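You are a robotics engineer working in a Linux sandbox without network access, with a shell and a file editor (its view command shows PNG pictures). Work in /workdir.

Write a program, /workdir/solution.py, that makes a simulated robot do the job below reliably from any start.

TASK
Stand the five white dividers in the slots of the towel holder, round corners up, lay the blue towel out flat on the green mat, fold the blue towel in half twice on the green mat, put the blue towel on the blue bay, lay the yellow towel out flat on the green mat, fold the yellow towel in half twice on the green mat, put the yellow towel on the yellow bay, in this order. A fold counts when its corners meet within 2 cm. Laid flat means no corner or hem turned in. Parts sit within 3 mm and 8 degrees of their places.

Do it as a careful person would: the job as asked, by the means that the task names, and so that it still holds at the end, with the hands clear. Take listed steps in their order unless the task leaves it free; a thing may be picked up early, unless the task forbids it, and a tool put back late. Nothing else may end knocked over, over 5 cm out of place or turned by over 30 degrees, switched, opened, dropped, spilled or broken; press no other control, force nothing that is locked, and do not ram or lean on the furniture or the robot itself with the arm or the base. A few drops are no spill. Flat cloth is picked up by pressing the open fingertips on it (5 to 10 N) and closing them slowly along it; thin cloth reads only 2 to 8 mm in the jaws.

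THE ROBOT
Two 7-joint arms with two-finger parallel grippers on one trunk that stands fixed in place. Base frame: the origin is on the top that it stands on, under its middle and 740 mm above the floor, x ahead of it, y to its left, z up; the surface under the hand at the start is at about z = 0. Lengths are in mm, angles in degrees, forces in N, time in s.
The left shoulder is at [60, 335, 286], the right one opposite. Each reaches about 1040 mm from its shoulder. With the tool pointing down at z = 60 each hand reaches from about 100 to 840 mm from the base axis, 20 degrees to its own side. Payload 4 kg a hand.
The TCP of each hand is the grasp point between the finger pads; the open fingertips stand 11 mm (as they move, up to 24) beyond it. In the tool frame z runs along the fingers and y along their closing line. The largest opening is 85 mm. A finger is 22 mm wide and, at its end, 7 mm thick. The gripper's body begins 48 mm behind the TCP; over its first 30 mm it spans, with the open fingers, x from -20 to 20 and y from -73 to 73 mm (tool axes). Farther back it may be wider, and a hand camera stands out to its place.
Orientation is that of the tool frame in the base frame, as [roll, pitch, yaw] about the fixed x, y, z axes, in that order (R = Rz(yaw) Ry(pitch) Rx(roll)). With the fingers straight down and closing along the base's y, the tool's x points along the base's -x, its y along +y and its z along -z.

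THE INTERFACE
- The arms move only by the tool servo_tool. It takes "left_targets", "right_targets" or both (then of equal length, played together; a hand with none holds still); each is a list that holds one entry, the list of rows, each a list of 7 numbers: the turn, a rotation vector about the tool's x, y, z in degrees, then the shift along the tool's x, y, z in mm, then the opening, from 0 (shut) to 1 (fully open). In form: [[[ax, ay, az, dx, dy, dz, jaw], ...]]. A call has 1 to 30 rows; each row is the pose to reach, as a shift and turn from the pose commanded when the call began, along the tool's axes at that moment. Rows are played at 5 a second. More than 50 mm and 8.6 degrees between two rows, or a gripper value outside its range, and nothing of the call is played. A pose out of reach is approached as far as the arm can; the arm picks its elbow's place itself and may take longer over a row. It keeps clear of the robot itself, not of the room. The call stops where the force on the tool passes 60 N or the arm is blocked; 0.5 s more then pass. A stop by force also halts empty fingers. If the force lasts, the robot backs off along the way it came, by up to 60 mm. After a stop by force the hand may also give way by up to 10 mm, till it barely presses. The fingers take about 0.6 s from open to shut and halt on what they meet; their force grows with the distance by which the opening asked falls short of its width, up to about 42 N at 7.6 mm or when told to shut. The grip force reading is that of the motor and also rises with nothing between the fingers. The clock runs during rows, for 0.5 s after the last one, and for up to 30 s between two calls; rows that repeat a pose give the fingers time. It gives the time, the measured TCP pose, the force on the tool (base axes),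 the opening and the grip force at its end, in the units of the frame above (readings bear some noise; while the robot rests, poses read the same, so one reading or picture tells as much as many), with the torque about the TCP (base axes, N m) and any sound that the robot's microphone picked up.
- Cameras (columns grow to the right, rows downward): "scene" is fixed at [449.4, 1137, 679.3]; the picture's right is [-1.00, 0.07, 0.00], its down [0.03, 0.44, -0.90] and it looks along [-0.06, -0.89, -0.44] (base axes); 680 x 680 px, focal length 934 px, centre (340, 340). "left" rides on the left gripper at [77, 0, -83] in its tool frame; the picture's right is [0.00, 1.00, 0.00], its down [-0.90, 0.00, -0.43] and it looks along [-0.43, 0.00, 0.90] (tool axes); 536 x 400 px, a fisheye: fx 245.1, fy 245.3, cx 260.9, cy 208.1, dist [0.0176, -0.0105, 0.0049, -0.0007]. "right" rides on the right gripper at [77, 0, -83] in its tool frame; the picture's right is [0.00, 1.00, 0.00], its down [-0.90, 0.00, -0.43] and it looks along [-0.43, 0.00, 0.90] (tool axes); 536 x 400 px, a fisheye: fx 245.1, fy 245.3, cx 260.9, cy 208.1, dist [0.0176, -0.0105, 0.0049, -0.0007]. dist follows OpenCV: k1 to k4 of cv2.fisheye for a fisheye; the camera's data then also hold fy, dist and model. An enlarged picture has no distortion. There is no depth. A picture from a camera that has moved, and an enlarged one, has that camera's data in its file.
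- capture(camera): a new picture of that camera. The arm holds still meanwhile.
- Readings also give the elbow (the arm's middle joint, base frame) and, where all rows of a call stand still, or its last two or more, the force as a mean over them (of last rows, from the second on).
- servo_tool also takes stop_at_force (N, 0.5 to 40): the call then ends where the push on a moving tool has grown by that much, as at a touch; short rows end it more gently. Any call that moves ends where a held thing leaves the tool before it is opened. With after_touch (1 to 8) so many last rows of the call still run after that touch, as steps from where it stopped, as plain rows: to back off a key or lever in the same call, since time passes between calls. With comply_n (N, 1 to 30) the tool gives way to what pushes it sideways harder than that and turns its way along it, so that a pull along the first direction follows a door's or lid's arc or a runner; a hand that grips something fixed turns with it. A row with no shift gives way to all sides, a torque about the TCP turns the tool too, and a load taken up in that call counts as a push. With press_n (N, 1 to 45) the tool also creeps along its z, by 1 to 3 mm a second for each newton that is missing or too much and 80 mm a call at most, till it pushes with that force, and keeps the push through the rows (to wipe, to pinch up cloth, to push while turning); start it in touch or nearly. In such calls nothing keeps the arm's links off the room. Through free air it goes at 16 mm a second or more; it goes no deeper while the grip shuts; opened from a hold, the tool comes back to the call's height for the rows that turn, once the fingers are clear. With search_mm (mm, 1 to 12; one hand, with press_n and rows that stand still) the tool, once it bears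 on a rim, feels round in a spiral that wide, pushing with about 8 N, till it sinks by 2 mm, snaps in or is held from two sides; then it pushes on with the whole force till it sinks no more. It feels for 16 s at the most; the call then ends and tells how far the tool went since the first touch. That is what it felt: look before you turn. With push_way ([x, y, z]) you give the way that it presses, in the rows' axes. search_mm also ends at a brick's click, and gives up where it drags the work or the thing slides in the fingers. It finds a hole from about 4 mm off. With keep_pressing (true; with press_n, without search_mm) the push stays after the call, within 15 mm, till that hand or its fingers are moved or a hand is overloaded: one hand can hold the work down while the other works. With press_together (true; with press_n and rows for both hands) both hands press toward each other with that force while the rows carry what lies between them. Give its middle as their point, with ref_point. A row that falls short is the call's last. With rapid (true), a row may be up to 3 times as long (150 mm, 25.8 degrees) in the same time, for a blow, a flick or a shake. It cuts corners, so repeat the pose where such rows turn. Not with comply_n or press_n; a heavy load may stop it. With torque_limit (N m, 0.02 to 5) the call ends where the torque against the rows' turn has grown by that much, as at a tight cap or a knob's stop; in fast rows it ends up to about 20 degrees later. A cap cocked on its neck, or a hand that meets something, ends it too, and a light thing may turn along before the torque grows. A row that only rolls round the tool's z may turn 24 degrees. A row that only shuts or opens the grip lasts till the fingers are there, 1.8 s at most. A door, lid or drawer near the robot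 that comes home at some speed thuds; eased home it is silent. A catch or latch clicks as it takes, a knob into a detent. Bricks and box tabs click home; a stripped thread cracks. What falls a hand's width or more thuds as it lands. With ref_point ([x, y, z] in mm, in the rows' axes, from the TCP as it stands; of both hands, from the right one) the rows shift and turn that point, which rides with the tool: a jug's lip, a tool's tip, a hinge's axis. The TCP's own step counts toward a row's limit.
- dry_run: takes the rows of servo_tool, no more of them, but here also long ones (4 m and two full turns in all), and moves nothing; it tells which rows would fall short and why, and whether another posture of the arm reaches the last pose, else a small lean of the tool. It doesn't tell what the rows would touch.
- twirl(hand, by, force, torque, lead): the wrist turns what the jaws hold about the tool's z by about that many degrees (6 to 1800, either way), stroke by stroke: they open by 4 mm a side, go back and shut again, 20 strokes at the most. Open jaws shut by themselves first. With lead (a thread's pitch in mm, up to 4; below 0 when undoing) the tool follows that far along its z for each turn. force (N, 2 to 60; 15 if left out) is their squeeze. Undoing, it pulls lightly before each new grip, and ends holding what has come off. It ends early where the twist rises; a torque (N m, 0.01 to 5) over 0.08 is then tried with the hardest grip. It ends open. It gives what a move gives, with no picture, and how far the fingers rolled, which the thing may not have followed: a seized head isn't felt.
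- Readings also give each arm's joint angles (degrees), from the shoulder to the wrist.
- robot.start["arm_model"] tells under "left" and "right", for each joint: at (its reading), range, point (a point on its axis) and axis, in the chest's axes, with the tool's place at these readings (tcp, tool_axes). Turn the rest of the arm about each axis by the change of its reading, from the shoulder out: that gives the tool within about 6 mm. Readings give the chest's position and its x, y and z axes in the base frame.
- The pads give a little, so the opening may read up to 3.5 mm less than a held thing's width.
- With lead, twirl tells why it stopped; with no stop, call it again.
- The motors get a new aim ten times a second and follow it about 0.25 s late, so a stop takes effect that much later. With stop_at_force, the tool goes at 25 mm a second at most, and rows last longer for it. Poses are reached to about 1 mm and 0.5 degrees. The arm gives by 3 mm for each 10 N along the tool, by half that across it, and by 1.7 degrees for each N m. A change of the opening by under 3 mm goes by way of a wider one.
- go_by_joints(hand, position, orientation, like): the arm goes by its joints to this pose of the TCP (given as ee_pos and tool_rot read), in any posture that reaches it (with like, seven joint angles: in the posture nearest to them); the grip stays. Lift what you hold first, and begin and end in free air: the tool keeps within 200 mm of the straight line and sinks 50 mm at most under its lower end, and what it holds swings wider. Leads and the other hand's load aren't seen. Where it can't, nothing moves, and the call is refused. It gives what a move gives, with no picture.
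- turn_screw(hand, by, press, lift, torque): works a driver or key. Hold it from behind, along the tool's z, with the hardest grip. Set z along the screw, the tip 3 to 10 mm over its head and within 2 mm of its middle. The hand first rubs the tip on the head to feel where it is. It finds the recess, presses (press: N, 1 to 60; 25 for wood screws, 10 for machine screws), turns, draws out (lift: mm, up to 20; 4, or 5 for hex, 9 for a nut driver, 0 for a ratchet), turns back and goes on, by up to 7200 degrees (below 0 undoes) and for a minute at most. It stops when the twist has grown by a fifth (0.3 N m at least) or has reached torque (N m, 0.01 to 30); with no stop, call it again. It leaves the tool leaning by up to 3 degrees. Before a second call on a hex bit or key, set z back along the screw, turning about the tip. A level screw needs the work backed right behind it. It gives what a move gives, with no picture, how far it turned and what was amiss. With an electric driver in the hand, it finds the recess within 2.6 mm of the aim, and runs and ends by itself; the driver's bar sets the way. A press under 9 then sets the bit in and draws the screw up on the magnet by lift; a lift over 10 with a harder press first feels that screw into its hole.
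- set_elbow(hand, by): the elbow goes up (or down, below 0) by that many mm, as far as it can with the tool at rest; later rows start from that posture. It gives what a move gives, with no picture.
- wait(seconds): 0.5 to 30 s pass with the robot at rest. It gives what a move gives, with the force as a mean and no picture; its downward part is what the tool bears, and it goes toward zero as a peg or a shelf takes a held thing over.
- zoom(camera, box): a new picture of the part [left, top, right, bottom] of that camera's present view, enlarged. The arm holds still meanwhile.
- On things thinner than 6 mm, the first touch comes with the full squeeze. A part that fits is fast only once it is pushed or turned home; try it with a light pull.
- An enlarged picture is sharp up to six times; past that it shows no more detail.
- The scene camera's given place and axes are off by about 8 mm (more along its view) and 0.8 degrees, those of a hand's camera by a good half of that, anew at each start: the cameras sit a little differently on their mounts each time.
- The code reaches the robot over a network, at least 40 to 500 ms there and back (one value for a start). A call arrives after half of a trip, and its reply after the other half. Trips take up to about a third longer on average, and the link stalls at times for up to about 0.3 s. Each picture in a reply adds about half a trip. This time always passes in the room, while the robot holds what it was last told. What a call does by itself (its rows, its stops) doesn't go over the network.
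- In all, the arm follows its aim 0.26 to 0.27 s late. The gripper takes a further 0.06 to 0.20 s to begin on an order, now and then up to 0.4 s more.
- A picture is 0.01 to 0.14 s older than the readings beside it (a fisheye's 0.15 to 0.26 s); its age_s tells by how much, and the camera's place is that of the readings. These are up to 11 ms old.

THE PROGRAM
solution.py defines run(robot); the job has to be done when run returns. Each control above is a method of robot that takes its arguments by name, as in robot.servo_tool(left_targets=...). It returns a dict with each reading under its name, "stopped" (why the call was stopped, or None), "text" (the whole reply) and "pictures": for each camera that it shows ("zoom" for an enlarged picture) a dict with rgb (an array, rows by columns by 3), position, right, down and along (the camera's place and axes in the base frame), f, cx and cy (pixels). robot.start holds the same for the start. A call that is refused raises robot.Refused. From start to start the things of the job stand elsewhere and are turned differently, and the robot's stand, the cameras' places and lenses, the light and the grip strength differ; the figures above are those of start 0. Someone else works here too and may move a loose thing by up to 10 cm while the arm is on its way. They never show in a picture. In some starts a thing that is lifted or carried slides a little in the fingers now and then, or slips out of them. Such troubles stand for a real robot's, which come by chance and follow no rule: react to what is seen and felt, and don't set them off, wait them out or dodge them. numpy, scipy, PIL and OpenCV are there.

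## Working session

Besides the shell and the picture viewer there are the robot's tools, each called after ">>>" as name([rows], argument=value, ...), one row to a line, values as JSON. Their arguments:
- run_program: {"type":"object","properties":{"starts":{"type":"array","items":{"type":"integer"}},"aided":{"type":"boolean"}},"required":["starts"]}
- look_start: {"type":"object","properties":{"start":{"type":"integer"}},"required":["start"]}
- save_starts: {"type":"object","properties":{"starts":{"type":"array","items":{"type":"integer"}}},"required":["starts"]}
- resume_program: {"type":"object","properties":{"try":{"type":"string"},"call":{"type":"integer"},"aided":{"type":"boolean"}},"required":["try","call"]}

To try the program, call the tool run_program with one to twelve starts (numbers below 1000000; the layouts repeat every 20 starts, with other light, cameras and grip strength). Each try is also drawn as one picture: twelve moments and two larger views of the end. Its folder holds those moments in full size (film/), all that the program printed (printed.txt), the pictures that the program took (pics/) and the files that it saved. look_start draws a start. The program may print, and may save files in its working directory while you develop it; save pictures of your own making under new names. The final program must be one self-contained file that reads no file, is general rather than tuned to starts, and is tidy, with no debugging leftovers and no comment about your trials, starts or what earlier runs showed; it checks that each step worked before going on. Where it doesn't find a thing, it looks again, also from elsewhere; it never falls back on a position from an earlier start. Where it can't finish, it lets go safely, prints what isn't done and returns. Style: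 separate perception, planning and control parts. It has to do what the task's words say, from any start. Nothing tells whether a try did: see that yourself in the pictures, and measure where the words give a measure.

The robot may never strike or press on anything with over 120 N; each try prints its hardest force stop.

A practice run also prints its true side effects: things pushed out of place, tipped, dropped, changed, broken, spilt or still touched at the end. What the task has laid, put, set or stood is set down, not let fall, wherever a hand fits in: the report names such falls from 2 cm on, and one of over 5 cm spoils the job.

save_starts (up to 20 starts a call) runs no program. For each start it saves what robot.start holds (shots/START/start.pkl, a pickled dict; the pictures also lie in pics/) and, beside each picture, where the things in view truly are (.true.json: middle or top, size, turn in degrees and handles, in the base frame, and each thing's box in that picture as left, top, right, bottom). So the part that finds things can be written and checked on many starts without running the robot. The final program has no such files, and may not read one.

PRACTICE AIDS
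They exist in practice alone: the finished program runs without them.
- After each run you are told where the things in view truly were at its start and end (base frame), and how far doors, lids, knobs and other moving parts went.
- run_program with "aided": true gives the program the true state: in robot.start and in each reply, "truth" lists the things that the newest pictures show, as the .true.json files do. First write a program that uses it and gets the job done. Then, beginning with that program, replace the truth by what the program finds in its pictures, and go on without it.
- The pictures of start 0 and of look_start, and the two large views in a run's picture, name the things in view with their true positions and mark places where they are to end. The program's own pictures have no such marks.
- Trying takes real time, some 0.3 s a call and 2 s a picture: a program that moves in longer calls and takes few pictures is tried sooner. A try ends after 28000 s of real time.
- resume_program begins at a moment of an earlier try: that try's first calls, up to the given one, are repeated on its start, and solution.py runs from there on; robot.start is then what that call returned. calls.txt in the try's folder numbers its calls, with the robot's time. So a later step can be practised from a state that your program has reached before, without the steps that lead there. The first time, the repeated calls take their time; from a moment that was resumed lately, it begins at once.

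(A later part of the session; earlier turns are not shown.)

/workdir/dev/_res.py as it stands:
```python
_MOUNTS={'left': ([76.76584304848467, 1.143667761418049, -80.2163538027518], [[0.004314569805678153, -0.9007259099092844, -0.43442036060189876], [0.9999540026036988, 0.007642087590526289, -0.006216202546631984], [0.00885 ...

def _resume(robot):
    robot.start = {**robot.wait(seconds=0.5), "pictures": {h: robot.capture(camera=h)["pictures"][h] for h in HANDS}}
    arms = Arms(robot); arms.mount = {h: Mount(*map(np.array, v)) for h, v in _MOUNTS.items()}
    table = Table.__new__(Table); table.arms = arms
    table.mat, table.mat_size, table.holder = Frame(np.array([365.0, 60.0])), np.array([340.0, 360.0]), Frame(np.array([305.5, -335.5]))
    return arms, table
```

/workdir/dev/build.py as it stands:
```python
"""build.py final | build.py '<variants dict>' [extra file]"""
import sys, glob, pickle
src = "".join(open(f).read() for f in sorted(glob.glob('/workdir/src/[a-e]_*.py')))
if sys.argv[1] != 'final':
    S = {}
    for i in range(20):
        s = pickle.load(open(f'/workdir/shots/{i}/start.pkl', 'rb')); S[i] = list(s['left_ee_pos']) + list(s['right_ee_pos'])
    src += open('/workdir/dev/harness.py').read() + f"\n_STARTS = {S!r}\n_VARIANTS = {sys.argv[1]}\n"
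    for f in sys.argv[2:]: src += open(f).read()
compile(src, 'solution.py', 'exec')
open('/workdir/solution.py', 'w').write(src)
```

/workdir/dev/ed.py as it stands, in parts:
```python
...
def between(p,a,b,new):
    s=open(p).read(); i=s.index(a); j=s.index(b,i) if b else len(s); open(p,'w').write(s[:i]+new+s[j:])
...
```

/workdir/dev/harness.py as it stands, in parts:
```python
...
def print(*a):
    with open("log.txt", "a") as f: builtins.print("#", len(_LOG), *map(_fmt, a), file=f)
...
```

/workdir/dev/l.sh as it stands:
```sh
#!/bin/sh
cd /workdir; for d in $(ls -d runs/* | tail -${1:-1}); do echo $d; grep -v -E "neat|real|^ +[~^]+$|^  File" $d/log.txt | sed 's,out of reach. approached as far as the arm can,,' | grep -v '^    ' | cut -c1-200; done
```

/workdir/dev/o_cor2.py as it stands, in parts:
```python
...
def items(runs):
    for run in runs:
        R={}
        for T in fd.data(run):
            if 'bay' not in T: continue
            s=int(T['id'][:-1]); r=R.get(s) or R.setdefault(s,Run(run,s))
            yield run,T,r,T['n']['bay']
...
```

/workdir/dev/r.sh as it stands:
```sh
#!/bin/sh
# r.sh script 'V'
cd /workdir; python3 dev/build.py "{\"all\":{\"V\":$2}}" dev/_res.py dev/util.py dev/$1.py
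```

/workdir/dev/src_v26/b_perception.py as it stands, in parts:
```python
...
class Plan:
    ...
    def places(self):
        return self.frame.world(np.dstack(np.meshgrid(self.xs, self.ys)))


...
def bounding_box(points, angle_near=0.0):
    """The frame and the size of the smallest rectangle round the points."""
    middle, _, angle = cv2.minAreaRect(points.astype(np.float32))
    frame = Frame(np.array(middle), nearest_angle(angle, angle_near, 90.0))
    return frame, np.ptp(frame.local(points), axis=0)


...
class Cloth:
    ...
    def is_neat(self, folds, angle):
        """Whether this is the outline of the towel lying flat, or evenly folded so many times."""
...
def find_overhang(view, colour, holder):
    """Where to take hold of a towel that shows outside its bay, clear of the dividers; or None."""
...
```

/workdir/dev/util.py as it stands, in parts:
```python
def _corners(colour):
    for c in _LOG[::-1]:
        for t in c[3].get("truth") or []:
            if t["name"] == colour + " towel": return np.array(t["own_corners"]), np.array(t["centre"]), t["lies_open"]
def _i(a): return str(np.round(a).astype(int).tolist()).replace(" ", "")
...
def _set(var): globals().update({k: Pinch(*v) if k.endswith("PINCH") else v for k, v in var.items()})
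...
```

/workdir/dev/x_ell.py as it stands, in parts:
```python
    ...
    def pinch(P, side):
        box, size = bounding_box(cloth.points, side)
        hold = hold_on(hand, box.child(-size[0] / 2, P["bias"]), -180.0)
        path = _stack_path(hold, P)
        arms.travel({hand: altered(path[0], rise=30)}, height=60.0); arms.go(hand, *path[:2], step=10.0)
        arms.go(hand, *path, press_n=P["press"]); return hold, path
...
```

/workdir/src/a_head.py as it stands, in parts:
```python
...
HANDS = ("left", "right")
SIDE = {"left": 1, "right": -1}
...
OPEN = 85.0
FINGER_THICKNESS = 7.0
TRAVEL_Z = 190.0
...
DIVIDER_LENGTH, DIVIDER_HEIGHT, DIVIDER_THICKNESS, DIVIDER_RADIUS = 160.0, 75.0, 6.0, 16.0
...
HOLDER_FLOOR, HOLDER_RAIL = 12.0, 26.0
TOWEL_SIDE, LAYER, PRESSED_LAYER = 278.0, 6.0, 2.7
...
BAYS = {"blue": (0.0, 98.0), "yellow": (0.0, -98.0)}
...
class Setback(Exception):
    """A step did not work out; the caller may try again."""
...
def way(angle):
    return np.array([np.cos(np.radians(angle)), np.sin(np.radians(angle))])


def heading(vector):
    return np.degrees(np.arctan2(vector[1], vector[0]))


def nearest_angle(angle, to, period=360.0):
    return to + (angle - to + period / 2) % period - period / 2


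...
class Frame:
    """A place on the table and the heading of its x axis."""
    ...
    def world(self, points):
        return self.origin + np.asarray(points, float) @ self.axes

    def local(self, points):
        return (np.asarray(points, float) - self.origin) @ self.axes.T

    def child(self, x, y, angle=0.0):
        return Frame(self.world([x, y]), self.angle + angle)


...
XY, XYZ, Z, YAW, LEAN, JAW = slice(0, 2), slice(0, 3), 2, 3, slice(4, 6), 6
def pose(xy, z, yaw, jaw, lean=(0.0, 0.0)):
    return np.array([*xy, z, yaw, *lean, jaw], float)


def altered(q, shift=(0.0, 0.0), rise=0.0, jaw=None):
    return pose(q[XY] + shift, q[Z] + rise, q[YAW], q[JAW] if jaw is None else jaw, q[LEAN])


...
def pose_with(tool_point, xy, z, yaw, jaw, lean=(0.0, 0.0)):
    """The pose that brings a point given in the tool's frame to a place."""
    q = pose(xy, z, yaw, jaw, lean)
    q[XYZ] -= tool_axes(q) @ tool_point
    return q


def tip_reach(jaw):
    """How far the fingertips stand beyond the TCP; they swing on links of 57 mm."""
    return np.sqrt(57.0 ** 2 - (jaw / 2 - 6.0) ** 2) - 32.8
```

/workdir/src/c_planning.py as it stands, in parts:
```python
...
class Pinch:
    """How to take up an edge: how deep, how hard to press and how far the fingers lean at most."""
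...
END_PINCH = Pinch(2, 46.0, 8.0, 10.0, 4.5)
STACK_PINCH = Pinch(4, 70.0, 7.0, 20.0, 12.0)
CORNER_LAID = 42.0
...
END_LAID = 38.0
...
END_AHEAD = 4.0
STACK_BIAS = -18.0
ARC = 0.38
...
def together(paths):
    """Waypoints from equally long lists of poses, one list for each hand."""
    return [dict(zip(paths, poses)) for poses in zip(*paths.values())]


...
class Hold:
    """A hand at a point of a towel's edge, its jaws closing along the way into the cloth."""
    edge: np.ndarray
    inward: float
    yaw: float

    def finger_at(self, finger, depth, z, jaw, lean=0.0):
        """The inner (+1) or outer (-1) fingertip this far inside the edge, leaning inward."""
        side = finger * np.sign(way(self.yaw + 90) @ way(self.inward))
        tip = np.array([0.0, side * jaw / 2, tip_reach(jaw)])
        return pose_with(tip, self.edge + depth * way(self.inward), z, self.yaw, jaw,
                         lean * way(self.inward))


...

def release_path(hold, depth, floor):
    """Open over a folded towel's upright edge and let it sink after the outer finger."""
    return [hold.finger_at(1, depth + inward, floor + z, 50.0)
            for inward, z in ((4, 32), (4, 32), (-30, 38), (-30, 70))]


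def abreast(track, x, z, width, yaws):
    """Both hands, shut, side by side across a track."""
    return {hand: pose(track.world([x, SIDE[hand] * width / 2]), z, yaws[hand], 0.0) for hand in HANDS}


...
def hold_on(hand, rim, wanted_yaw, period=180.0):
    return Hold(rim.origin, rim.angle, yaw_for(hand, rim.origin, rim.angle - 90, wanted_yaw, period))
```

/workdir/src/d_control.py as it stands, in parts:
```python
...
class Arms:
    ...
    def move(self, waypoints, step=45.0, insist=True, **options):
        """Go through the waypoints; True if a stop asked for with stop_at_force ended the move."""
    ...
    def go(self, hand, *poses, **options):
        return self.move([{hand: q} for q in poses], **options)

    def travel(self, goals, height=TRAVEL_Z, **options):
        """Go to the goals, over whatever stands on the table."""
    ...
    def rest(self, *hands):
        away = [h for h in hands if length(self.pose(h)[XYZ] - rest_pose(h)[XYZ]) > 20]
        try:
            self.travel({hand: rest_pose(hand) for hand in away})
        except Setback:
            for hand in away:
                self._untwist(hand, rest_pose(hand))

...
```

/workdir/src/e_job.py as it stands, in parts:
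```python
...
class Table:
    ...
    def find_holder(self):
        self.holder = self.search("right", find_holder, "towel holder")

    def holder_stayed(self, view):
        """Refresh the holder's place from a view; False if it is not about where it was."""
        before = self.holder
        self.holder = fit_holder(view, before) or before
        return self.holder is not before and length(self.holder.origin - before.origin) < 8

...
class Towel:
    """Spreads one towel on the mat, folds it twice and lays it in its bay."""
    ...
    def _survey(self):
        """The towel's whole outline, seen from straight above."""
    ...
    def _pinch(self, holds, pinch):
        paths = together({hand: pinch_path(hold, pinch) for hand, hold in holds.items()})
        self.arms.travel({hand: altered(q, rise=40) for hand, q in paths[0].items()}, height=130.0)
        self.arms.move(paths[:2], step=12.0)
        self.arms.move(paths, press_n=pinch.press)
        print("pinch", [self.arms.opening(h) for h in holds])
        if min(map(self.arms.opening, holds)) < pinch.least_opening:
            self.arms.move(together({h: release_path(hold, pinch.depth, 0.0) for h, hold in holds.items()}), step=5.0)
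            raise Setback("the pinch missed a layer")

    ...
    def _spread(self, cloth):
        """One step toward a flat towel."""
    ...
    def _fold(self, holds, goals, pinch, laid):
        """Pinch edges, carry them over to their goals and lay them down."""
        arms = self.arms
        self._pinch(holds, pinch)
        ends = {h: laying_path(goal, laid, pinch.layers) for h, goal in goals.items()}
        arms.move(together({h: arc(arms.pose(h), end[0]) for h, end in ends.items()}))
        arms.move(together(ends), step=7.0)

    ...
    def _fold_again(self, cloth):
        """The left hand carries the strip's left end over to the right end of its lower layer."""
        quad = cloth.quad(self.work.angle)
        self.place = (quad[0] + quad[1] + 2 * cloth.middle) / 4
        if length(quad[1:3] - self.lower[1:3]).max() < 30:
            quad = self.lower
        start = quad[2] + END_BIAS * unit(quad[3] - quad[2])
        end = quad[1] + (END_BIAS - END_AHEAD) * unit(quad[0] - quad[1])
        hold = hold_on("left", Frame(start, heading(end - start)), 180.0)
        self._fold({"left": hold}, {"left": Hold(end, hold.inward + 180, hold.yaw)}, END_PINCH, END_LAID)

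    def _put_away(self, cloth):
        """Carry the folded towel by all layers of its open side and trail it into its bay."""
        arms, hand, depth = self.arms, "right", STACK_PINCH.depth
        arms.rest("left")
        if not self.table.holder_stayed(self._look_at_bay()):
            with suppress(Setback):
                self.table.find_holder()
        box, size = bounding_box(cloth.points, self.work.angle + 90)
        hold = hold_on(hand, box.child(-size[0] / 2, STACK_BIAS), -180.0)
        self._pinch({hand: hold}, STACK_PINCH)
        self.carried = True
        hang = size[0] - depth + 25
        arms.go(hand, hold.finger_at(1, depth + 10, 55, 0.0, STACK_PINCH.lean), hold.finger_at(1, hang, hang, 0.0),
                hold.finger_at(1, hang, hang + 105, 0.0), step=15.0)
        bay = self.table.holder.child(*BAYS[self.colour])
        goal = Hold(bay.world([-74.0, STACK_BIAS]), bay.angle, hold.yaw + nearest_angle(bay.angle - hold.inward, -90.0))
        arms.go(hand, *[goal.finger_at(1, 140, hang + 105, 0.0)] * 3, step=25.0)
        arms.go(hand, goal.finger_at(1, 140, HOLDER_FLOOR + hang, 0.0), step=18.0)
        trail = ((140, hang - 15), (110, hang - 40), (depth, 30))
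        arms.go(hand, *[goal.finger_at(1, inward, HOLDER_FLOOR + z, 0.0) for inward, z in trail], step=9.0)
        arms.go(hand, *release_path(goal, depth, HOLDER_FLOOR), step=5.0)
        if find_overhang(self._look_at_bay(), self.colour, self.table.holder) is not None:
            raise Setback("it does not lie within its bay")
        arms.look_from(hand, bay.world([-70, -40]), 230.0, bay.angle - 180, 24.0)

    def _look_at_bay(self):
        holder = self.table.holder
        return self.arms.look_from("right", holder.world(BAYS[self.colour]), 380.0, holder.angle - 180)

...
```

```bash
cd /workdir && cp -r src dev/src_v27 && python3 - <<'EOF'
import sys; sys.path.insert(0,'dev'); from ed import *
sub(A,'FINGER_THICKNESS = 7.0','FINGER_WIDTH, FINGER_THICKNESS = 22.0, 7.0')
sub(C,'STACK_PINCH = Pinch(4, 70.0, 7.0, 20.0, 12.0)','STACK_PINCH = Pinch(4, 62.0, 9.0, 12.0, 11.0)',
 'STACK_BIAS = -18.0','STACK_HOLDS = {"left": 42.0, "right": -26.0}\nEND_HOLDS = None\nAPART = {"left": 19.0, "right": 13.0}\nDRAG = 0.0',
 '''    yaw: float

    def finger_at''','''    yaw: float
    pitch: float = 0.0

    def finger_at''',
 '''        return pose_with(tip, self.edge + depth * way(self.inward), z, self.yaw, jaw,
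                         lean * way(self.inward))
''','''        z += FINGER_WIDTH / 2 * np.sin(np.radians(self.pitch))
        return pose_with(tip, self.edge + depth * way(self.inward), z, self.yaw, jaw,
                         lean * way(self.inward) + self.pitch * way(self.yaw))


def side_by_side(edge, places):
    """Holds for both hands on one short edge: they lean apart and have their cameras outside."""
    middle = np.mean(list(places.values()))
    yaws = {hand: edge.angle - 90 * np.sign(y - middle) for hand, y in places.items()}
    return {hand: Hold(edge.world([0.0, y]), edge.angle, nearest_angle(yaws[hand], 140 * SIDE[hand]),
                       APART[hand]) for hand, y in places.items()}
''')
between(C,'def release_path','def abreast','''def turning_path(packet, goal):
    """Open fingertips on the diagonal through a folded towel's corners slide it round as a whole."""
    start, end = (pose(place.world([15.0, -15.0]), 15.0 + tip_reach(OPEN), place.angle + 225, OPEN)
                  for place in (packet, goal))
    return [start + (end - start) * share for share in np.clip(np.arange(-3, 21) / 19, 0, 1)]


def carrying_path(hold, goal, side):
    """Peel a folded towel off the mat, carry it over the dividers and trail it into its bay."""
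    depth = STACK_PINCH.depth
    hang = side - depth + 25
    clear = hang + HOLDER_FLOOR + DIVIDER_HEIGHT + 10
    down = ((135, hang + 15), (140, hang - 15), (110, hang - 40), (depth - DRAG, 27))
    return [hold.finger_at(1, depth + 10, 52, 0.0, STACK_PINCH.lean),
            hold.finger_at(1, hang, hang, 0.0), hold.finger_at(1, hang, clear, 0.0),
            goal.finger_at(1, 80, clear, 0.0),
            *[goal.finger_at(1, inward, HOLDER_FLOOR + z, 0.0) for inward, z in down]]


def release_path(hold, pinch, floor):
    """The inner fingertip keeps the layers in place while the outer one lets their edge sink."""
    z = floor + pinch.layers * PRESSED_LAYER + 3
    steps = ((0, 0, 0), (7, 0, 15), (7, 0, 30), (7, 1, 50), (7, 1, 70), (7, 1, OPEN),
             (7, 13, OPEN), (-5, 18, OPEN), (-5, 45, OPEN))
    return [hold.finger_at(1, pinch.depth - DRAG + inward, z + rise, jaw) for inward, rise, jaw in steps]


def parting_path(q, side):
    """Up out of a bay, then away from the other hand."""
    up = altered(q, rise=170.0 - q[Z])
    return [up, pose(q[XY] + [110.0, 90.0 * side], 230.0, q[YAW] - 40.0 * side, OPEN)]


''')
sub(J,'release_path(hold, pinch.depth, 0.0)','release_path(hold, pinch, 0.0)',
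'''        hold = hold_on("left", Frame(start, heading(end - start)), 180.0)
''','''        if END_HOLDS:
            holds = side_by_side(Frame(start, heading(end - start)), END_HOLDS)
            goals = {h: Hold(k.edge + end - start, k.inward + 180, k.yaw, k.pitch) for h, k in holds.items()}
            return self._fold(holds, goals, END_PINCH, END_LAID)
        hold = hold_on("left", Frame(start, heading(end - start)), 180.0)
''')
between(J,'    def _put_away','    def _look_at_bay','''    def _turn_round(self, cloth):
        """Slide the folded towel round until its open side faces as the front of the holder does."""
        arms, work, angle = self.arms, self.work, self.table.holder.angle
        packet, _ = bounding_box(cloth.points, work.angle)
        self.place = work.world([10.0, -50.0])
        path = turning_path(packet, Frame(self.place, angle - 94.0))
        arms.travel({"left": altered(path[0], rise=30)}, height=60.0)
        arms.go("left", path[0], step=10.0)
        arms.go("left", *path, press_n=5.0)
        arms.go("left", altered(path[-1], rise=60), step=15.0)
        cloth = self._survey()
        if not cloth.is_neat(2, angle):
            raise Setback("it has come undone")
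        return bounding_box(cloth.points, angle)

    def _put_away(self, cloth):
        """Both hands carry the folded towel by all layers of its open side into its bay."""
        arms, table = self.arms, self.table
        arms.rest("left")
        if not table.holder_stayed(self._look_at_bay()):
            with suppress(Setback):
                table.find_holder()
        arms.rest("right")
        packet, size = self._turn_round(cloth)
        holds = side_by_side(packet.child(-size[0] / 2, 0.0), STACK_HOLDS)
        goals = side_by_side(table.holder.child(*BAYS[self.colour]).child(-77.0, 0.0), STACK_HOLDS)
        self._pinch(holds, STACK_PINCH)
        self.carried = True
        path = together({h: carrying_path(holds[h], goals[h], size[0]) for h in HANDS})
        arms.move(path[:5], step=20.0)
        arms.move(path[5:], step=9.0)
        arms.move(together({h: release_path(goals[h], STACK_PINCH, HOLDER_FLOOR) for h in HANDS}), step=4.0)
        print("joints", [np.round(arms.reading[h + "_joint angles"]).astype(int) for h in HANDS])
        arms.move(together({h: parting_path(arms.pose(h), SIDE[h]) for h in HANDS}), step=25.0)
        arms.rest("left")
        if find_overhang(self._look_at_bay(), self.colour, table.holder) is not None:
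            raise Setback("it does not lie within its bay")

''')
EOF
cat > dev/x_put.py <<'EOF'
def _custom_run(robot):
    _set(V)
    arms, table = _resume(robot)
    if BAY == "yellow": BAYS["blue"] = BAYS["yellow"]
    towel = Towel(arms, table, "blue"); towel.folds = 2; towel.place = np.array([455.0, -12.0])
    def rel(turned):
        c = _corners("blue")[0]; d = (c - c[0])[[3, 2, 1]]; d[:, :2] = Frame(np.zeros(2), turned).local(d[:, :2]); return _i(d), _spread(c)[0], _i(_corners("blue")[1])
    cloth = towel._survey(); print(*rel(0))
    try: towel._put_away(cloth)
    finally: print(*rel(-90))
EOF
sh dev/r.sh x_put '{"BAY":"blue"}'; python3 dev/v.py calls 050 13 92 111 | cut -c1-90
```

```text
92 zoom finish/_survey/look_from/look {'camera': 'left'}
93 servo finish/_fold_once/_fold/_pinch/travel  l 22 [259.  194.7  63.8] F [ 0.  -0.8 -0.2
94 servo finish/_fold_once/_fold/_pinch  l 5 [258.5 195.7  26. ] F [-0.9  0.2  0.3] o 52.1
95 servo finish/_fold_once/_fold/_pinch {'press_n': 8.0} l 20 [275.4 177.4  26.8] F [-1.4 
96 servo finish/_fold_once/_fold  l 24 [504.9 165.7  44.3] F [0.1 0.5 3.1] o 2.7 r 24 [505
97 servo finish/_fold_once/_fold  l 12 [530.4 191.2  49.7] F [-0.1 -0.2  0.4] o 30.4 r 12 
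98 servo finish/_fold_once  l 28 [535.9 196.4  62.4] F [ 0.2 -0.3  0.5] o 0.0 r 28 [536.2 
99 servo finish/_survey/rest/travel  r 12 [ 456.2 -385.6  270.9] F [-0.3 -0.3 -0.5] o 85.3
100 servo finish/_survey/look_from/travel  l 11 [394.1  66.4 274.9] F [0.6 2.  1.1] o 85.2
101 wait finish/_survey/look_from/look 
102 zoom finish/_survey/look_from/look {'camera': 'left'}
103 go_by ish/_fold_again/_fold/_pinch/travel/_untwist {'hand': 'left', 'position': [393.9
104 servo finish/_fold_again/_fold/_pinch/travel  l 8 [466.1 190.4  71.9] F [-0.1  1.1  0.
105 servo finish/_fold_again/_fold/_pinch  l 5 [462.4 190.3  29.4] F [ 1.2 -0.6  0.5] o 48
106 servo finish/_fold_again/_fold/_pinch {'press_n': 8.0} l 20 [465.6 168.4  28.7] F [-0.
107 servo finish/_fold_again/_fold  l 24 [457.7 -53.4  47.5] F [0.4 0.3 0.1] o 7.3
108 servo finish/_fold_again/_fold  l 10 [460.6 -78.   57.2] F [0.4 0.5 0.4] o 29.9
109 servo finish/_survey/look_from/travel  l 8 [394.   -6.1 213.8] F [ 0.8  0.3 -0.4] o 84
110 wait finish/_survey/look_from/look 
111 zoom finish/_survey/look_from/look {'camera': 'left'}
```

>>> resume_program(try="050_start13", call=111, aided=true)

```text
start 13: the program ran to its end; ended at 372 s after 32 calls; force stops 0; side effects: none; picture: runs/088_start13/film.png
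truly, at the start (base frame, mm): white divider middle [625.0, -400.0, 44.0], turned 14.0 degrees; white divider middle [615.0, -359.0, 44.0], turned 14.0 degrees; white divider middle [604.0, -319.0, 44.0], turned 14.0 degrees; white divider middle [594.0, -278.0, 44.0], turned 14.0 degrees; white divider middle [583.0, -237.0, 44.0], turned 14.0 degrees; blue towel middle [281.0, 348.0, 23.0], its own corners [[221.0, 386.0, 3.0], [297.0, 330.0, 4.0], [364.0, 234.0, 12.0], [226.0, 411.0, 38.0]], 27% lying open; green mat top [365.0, 60.0, 0.0], turned -90.0 degrees; blue bay top [305.0, -237.0, 12.0], turned -90.0 degrees; yellow towel middle [481.0, 348.0, 23.0], its own corners [[421.0, 386.0, 3.0], [497.0, 330.0, 4.0], [566.0, 236.0, 12.0], [426.0, 409.0, 37.0]], 27% lying open; yellow bay top [305.0, -433.0, 12.0], turned -90.0 degrees; divider stand middle [604.0, -319.0, 9.0], turned 14.0 degrees; wooden towel holder middle [315.0, -335.0, 13.0], turned -90.0 degrees
truly, at the end (base frame, mm): white divider middle [625.0, -400.0, 44.0], turned 14.0 degrees; white divider middle [615.0, -359.0, 44.0], turned 14.0 degrees; white divider middle [604.0, -319.0, 44.0], turned 14.0 degrees; white divider middle [594.0, -278.0, 44.0], turned 14.0 degrees; white divider middle [583.0, -237.0, 44.0], turned 14.0 degrees; blue towel middle [304.0, -242.0, 24.0], its own corners [[251.0, -312.0, 15.0], [245.0, -308.0, 32.0], [245.0, -311.0, 25.0], [238.0, -309.0, 18.0]], 26% lying open; green mat top [365.0, 60.0, 0.0], turned -90.0 degrees; blue bay top [305.0, -238.0, 12.0], turned -90.0 degrees; yellow towel middle [481.0, 348.0, 23.0], its own corners [[421.0, 386.0, 3.0], [497.0, 330.0, 4.0], [566.0, 236.0, 12.0], [426.0, 409.0, 37.0]], 27% lying open; yellow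 bay top [305.0, -433.0, 12.0], turned -90.0 degrees; wooden towel holder middle [315.0, -335.0, 13.0], turned -90.0 degrees
```

```bash
cd /workdir && sh dev/l.sh; sh dev/r.sh x_put '{"BAY":"yellow","STACK_HOLDS":{"left":45,"right":-20}}'
```

```text
runs/088_start13
# 0 variant 19 {'V': {'BAY': 'blue'}}
# 6 [[0,-7,6],[2,-1,11],[-1,0,18]] 7 [455,-12,13]
# 21 pinch [15.0 17.1]
# 26 joints [[72 38 10 103 -32 26 -128] [23 21 24 142 -30 34 -63]]
# 32 [[-3,-13,3],[-1,-6,10],[-4,-6,17]] 13 [304,-242,24]
```

>>> resume_program(try="050_start13", call=111, aided=true)

```text
start 13: the program ran to its end; ended at 408 s after 50 calls; force stops 0; side effects: none; picture: runs/089_start13/film.png
truly, at the start (base frame, mm): white divider middle [625.0, -400.0, 44.0], turned 14.0 degrees; white divider middle [615.0, -359.0, 44.0], turned 14.0 degrees; white divider middle [604.0, -319.0, 44.0], turned 14.0 degrees; white divider middle [594.0, -278.0, 44.0], turned 14.0 degrees; white divider middle [583.0, -237.0, 44.0], turned 14.0 degrees; blue towel middle [281.0, 348.0, 23.0], its own corners [[221.0, 386.0, 3.0], [297.0, 330.0, 4.0], [364.0, 234.0, 12.0], [226.0, 411.0, 38.0]], 27% lying open; green mat top [365.0, 60.0, 0.0], turned -90.0 degrees; blue bay top [305.0, -237.0, 12.0], turned -90.0 degrees; yellow towel middle [481.0, 348.0, 23.0], its own corners [[421.0, 386.0, 3.0], [497.0, 330.0, 4.0], [566.0, 236.0, 12.0], [426.0, 409.0, 37.0]], 27% lying open; yellow bay top [305.0, -433.0, 12.0], turned -90.0 degrees; divider stand middle [604.0, -319.0, 9.0], turned 14.0 degrees; wooden towel holder middle [315.0, -335.0, 13.0], turned -90.0 degrees
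truly, at the end (base frame, mm): white divider middle [625.0, -400.0, 44.0], turned 14.0 degrees; white divider middle [615.0, -359.0, 44.0], turned 14.0 degrees; white divider middle [604.0, -319.0, 44.0], turned 14.0 degrees; white divider middle [594.0, -278.0, 44.0], turned 14.0 degrees; white divider middle [583.0, -237.0, 44.0], turned 14.0 degrees; blue towel middle [308.0, -440.0, 24.0], its own corners [[256.0, -508.0, 15.0], [249.0, -506.0, 34.0], [247.0, -506.0, 24.0], [239.0, -502.0, 17.0]], 26% lying open; green mat top [365.0, 60.0, 0.0], turned -90.0 degrees; blue bay top [305.0, -238.0, 12.0], turned -90.0 degrees; yellow towel middle [481.0, 348.0, 23.0], its own corners [[421.0, 386.0, 3.0], [497.0, 330.0, 4.0], [566.0, 236.0, 12.0], [426.0, 409.0, 37.0]], 27% lying open; yellow bay top [305.0, -433.0, 12.0], turned -90.0 degrees; wooden towel holder middle [315.0, -335.0, 13.0], turned -90.0 degrees
```

```bash
cd /workdir && sh dev/l.sh; cat dev/mk_res.py | head -20
```

```text
runs/089_start13
# 0 variant 19 {'V': {'BAY': 'yellow', 'STACK_HOLDS': {'left': 45, 'right': -20}}}
# 6 [[0,-7,6],[2,-1,11],[-1,0,18]] 7 [455,-12,13]
# 39 pinch [15.4 16.4]
# 44 joints [[80 58 17 58 -27 50 -149] [-21 23 34 138 -34 37 -6]]
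# 50 [[-6,-17,2],[-2,-9,9],[-2,-7,19]] 18 [308,-440,24]
# 50 CRASH Traceback (most recent call last):
<run_path>.Setback: it does not lie within its bay

"""mk_res.py RUN START -> dev/_res.py : scaffold for resumed experiments"""
import sys; sys.path.insert(0,'/workdir/dev')
from off import *
r=Run(sys.argv[1],sys.argv[2])
m={h:(v.place.tolist(),v.axes.tolist()) for h,v in r.arms.mount.items()}
open('/workdir/dev/_res.py','w').write(f"_MOUNTS={m!r}\n"+'''
def _resume(robot):
    robot.start = {**robot.wait(seconds=0.5), "pictures": {h: robot.capture(camera=h)["pictures"][h] for h in HANDS}}
    arms = Arms(robot); arms.mount = {h: Mount(*map(np.array, v)) for h, v in _MOUNTS.items()}
    table = Table.__new__(Table); table.arms = arms
    table.mat, table.mat_size, table.holder = Frame(np.array([365.0, 60.0])), np.array([340.0, 360.0]), Frame(np.array([305.5, -335.5]))
    return arms, table
''')
```

```bash
cd /workdir && python3 - <<'EOF'
import sys; sys.path.insert(0,'dev'); from ed import *
sub(C,'DRAG = 0.0','DRAG = 0.0\nCREEP = 0.0\nLOOSE = 0.0','pinch.depth - DRAG + inward, z + rise, jaw)','pinch.depth - DRAG + inward + CREEP * max(jaw - 15, 0) / 70, z + rise + LOOSE, jaw)')
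sub(J,'child(-77.0, 0.0)','child(-77.0 - CREEP + DRAG, 5.0)')
EOF
sh dev/r.sh x_put '{"BAY":"blue","CREEP":20}'
```

```text
(no output)
```

>>> resume_program(try="050_start13", call=111, aided=true)

```text
start 13: the program ran to its end; ended at 368 s after 30 calls; force stops 0; side effects: none; picture: runs/090_start13/film.png
truly, at the start (base frame, mm): white divider middle [625.0, -400.0, 44.0], turned 14.0 degrees; white divider middle [615.0, -359.0, 44.0], turned 14.0 degrees; white divider middle [604.0, -319.0, 44.0], turned 14.0 degrees; white divider middle [594.0, -278.0, 44.0], turned 14.0 degrees; white divider middle [583.0, -237.0, 44.0], turned 14.0 degrees; blue towel middle [281.0, 348.0, 23.0], its own corners [[221.0, 386.0, 3.0], [297.0, 330.0, 4.0], [364.0, 234.0, 12.0], [226.0, 411.0, 38.0]], 27% lying open; green mat top [365.0, 60.0, 0.0], turned -90.0 degrees; blue bay top [305.0, -237.0, 12.0], turned -90.0 degrees; yellow towel middle [481.0, 348.0, 23.0], its own corners [[421.0, 386.0, 3.0], [497.0, 330.0, 4.0], [566.0, 236.0, 12.0], [426.0, 409.0, 37.0]], 27% lying open; yellow bay top [305.0, -433.0, 12.0], turned -90.0 degrees; divider stand middle [604.0, -319.0, 9.0], turned 14.0 degrees; wooden towel holder middle [315.0, -335.0, 13.0], turned -90.0 degrees
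truly, at the end (base frame, mm): white divider middle [625.0, -400.0, 44.0], turned 14.0 degrees; white divider middle [615.0, -359.0, 44.0], turned 14.0 degrees; white divider middle [604.0, -319.0, 44.0], turned 14.0 degrees; white divider middle [594.0, -278.0, 44.0], turned 14.0 degrees; white divider middle [583.0, -237.0, 44.0], turned 14.0 degrees; blue towel middle [303.0, -238.0, 24.0], its own corners [[252.0, -307.0, 15.0], [242.0, -301.0, 34.0], [241.0, -305.0, 23.0], [236.0, -301.0, 16.0]], 26% lying open; green mat top [365.0, 60.0, 0.0], turned -90.0 degrees; blue bay top [305.0, -238.0, 12.0], turned -90.0 degrees; yellow towel middle [481.0, 348.0, 23.0], its own corners [[421.0, 386.0, 3.0], [497.0, 330.0, 4.0], [566.0, 236.0, 12.0], [426.0, 409.0, 37.0]], 27% lying open; yellow bay top [305.0, -433.0, 12.0], turned -90.0 degrees; wooden towel holder middle [315.0, -335.0, 13.0], turned -90.0 degrees
```

```bash
cd /workdir && sh dev/l.sh; sh dev/r.sh x_put '{"BAY":"blue","STACK_PINCH":[4,62,16,22,11]}'
```

```text
runs/090_start13
# 0 variant 19 {'V': {'BAY': 'blue', 'CREEP': 20}}
# 6 [[0,-7,6],[2,-1,11],[-1,0,18]] 7 [455,-12,13]
# 21 pinch [15.3 16.6]
# 25 joints [[72 37 9 104 -32 25 -128] [23 21 22 141 -29 34 -66]]
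# 30 [[-6,-16,1],[-2,-11,8],[-6,-10,19]] 17 [303,-238,24]
```

>>> resume_program(try="050_start13", call=111, aided=true)

```text
start 13: the program ran to its end; ended at 372 s after 32 calls; force stops 0; side effects: none; picture: runs/091_start13/film.png
truly, at the start (base frame, mm): white divider middle [625.0, -400.0, 44.0], turned 14.0 degrees; white divider middle [615.0, -359.0, 44.0], turned 14.0 degrees; white divider middle [604.0, -319.0, 44.0], turned 14.0 degrees; white divider middle [594.0, -278.0, 44.0], turned 14.0 degrees; white divider middle [583.0, -237.0, 44.0], turned 14.0 degrees; blue towel middle [281.0, 348.0, 23.0], its own corners [[221.0, 386.0, 3.0], [297.0, 330.0, 4.0], [364.0, 234.0, 12.0], [226.0, 411.0, 38.0]], 27% lying open; green mat top [365.0, 60.0, 0.0], turned -90.0 degrees; blue bay top [305.0, -237.0, 12.0], turned -90.0 degrees; yellow towel middle [481.0, 348.0, 23.0], its own corners [[421.0, 386.0, 3.0], [497.0, 330.0, 4.0], [566.0, 236.0, 12.0], [426.0, 409.0, 37.0]], 27% lying open; yellow bay top [305.0, -433.0, 12.0], turned -90.0 degrees; divider stand middle [604.0, -319.0, 9.0], turned 14.0 degrees; wooden towel holder middle [315.0, -335.0, 13.0], turned -90.0 degrees
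truly, at the end (base frame, mm): white divider middle [625.0, -400.0, 44.0], turned 14.0 degrees; white divider middle [615.0, -359.0, 44.0], turned 14.0 degrees; white divider middle [604.0, -319.0, 44.0], turned 14.0 degrees; white divider middle [594.0, -278.0, 44.0], turned 14.0 degrees; white divider middle [583.0, -237.0, 44.0], turned 14.0 degrees; blue towel middle [303.0, -237.0, 25.0], its own corners [[248.0, -302.0, 15.0], [243.0, -302.0, 36.0], [240.0, -301.0, 24.0], [235.0, -297.0, 17.0]], 26% lying open; green mat top [365.0, 60.0, 0.0], turned -90.0 degrees; blue bay top [305.0, -237.0, 12.0], turned -90.0 degrees; yellow towel middle [481.0, 348.0, 23.0], its own corners [[421.0, 386.0, 3.0], [497.0, 330.0, 4.0], [566.0, 236.0, 12.0], [426.0, 409.0, 37.0]], 27% lying open; yellow bay top [305.0, -432.0, 12.0], turned -90.0 degrees; wooden towel holder middle [315.0, -335.0, 13.0], turned -90.0 degrees
```

```bash
cd /workdir && sh dev/l.sh; cat > dev/x_f2.py <<'EOF'
def _custom_run(robot):
    _set(V)
    arms, table = _resume(robot)
    towel = Towel(arms, table, "blue"); towel.folds = 1; towel.place = np.array([455.0, 60.0])
    def rel(turned):
        c = _corners("blue")[0]; d = (c - c[0])[[3, 2, 1]]; d[:, :2] = Frame(np.zeros(2), turned).local(d[:, :2]); return _i(d), _spread(c)[0], _i(_corners("blue")[1])
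    cloth = towel._survey(); print(*rel(0)); c = _corners("blue")[0][:, :2]
    towel.lower = np.array([c[0] - [277, 0], c[0], c[1], c[1] - [277, 0]]) + [[-1, -1], [1, -1], [1, 1], [-1, 1]]
    towel._fold_again(cloth); towel.folds = 2
    print([_i(arms.reading[h + "_joint angles"]) for h in HANDS])
    cloth = towel._survey(); print(*rel(0))
    try: towel._put_away(cloth)
    finally: print(*rel(-90))
EOF
python3 - <<'EOF'
import sys; sys.path.insert(0,'dev'); from ed import *
sub(J,'            return self._fold(holds, goals, END_PINCH, END_LAID)','            self._fold(holds, goals, END_PINCH, END_LAID)\n            return self.arms.move(together({h: parting_path(self.arms.pose(h)) for h in HANDS}), step=25.0)','parting_path(arms.pose(h), SIDE[h])','parting_path(arms.pose(h))')
between(C,'def parting_path','def abreast','''def parting_path(q):
    """From side by side with the other hand: up, then away from it and from the robot."""
    up = altered(q, rise=170.0 - q[Z])
    return [up, pose(q[XY] - 100.0 * way(q[YAW]) + [max(0.0, 380.0 - q[0]), 0.0], 230.0, q[YAW], OPEN)]


''')
EOF
sh dev/r.sh x_f2 '{"END_HOLDS":{"left":22,"right":-48}}'
```

```text
runs/091_start13
# 0 variant 19 {'V': {'BAY': 'blue', 'STACK_PINCH': [4, 62, 16, 22, 11]}}
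# 6 [[0,-7,6],[2,-1,11],[-1,0,18]] 7 [455,-12,13]
# 21 pinch [16.8 17.9]
# 26 joints [[74 37 12 104 -36 26 -125] [24 21 24 142 -30 35 -64]]
# 32 [[-5,-13,2],[-1,-8,9],[0,-5,21]] 13 [303,-237,25]
```

>>> resume_program(try="050_start13", call=98, aided=true)

```text
start 13: the program ran to its end; ended at 290 s after 14 calls; force stops 0; side effects: towel blue is still touched; picture: runs/092_start13/film.png
truly, at the start (base frame, mm): white divider middle [625.0, -400.0, 44.0], turned 14.0 degrees; white divider middle [615.0, -359.0, 44.0], turned 14.0 degrees; white divider middle [604.0, -319.0, 44.0], turned 14.0 degrees; white divider middle [594.0, -278.0, 44.0], turned 14.0 degrees; white divider middle [583.0, -237.0, 44.0], turned 14.0 degrees; blue towel middle [281.0, 348.0, 23.0], its own corners [[221.0, 386.0, 3.0], [297.0, 330.0, 4.0], [364.0, 234.0, 12.0], [226.0, 411.0, 38.0]], 27% lying open; green mat top [365.0, 60.0, 0.0], turned -90.0 degrees; blue bay top [305.0, -237.0, 12.0], turned -90.0 degrees; yellow towel middle [481.0, 348.0, 23.0], its own corners [[421.0, 386.0, 3.0], [497.0, 330.0, 4.0], [566.0, 236.0, 12.0], [426.0, 409.0, 37.0]], 27% lying open; yellow bay top [305.0, -433.0, 12.0], turned -90.0 degrees; divider stand middle [604.0, -319.0, 9.0], turned 14.0 degrees; wooden towel holder middle [315.0, -335.0, 13.0], turned -90.0 degrees
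truly, at the end (base frame, mm): white divider middle [625.0, -400.0, 44.0], turned 14.0 degrees; white divider middle [615.0, -359.0, 44.0], turned 14.0 degrees; white divider middle [604.0, -319.0, 44.0], turned 14.0 degrees; white divider middle [594.0, -278.0, 44.0], turned 14.0 degrees; white divider middle [583.0, -237.0, 44.0], turned 14.0 degrees; blue towel middle [456.0, -10.0, 16.0], its own corners [[519.0, -73.0, 6.0], [510.0, -31.0, 46.0], [524.0, -68.0, 34.0], [517.0, -79.0, 16.0]], 26% lying open; green mat top [365.0, 60.0, 0.0], turned -90.0 degrees; blue bay top [305.0, -237.0, 12.0], turned -90.0 degrees; yellow towel middle [481.0, 348.0, 23.0], its own corners [[421.0, 386.0, 3.0], [497.0, 330.0, 4.0], [566.0, 236.0, 12.0], [426.0, 409.0, 37.0]], 27% lying open; yellow bay top [305.0, -433.0, 12.0], turned -90.0 degrees; divider stand middle [604.0, -319.0, 9.0], turned 14.0 degrees; wooden towel holder middle [315.0, -335.0, 13.0], turned -90.0 degrees
```

```bash
cd /workdir && sh dev/l.sh
```

```text
runs/092_start13
# 0 variant 16 {'V': {'END_HOLDS': {'left': 22, 'right': -48}}}
# 7 [[-2,-6,10],[6,260,9],[1,272,6]] 278 [457,60,6]
# 11 pinch [9.4 11.7]
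# 13 NOTE _custom_run/_fold_again/_fold [left hand : row 1 (row 1: joint 6 at its end (1 is at the shoulder); short by 5.0 mm and 1.0 degrees)]
# 14 NOTE _custom_run/_fold_again/_fold [left hand : row 1 (row 1: joint 6 at its end (1 is at the shoulder); short by 5.0 mm and 0.0 degrees)]
# 14 CRASH Traceback (most recent call last):
<run_path>.Setback: the left hand fell short of its goal
```

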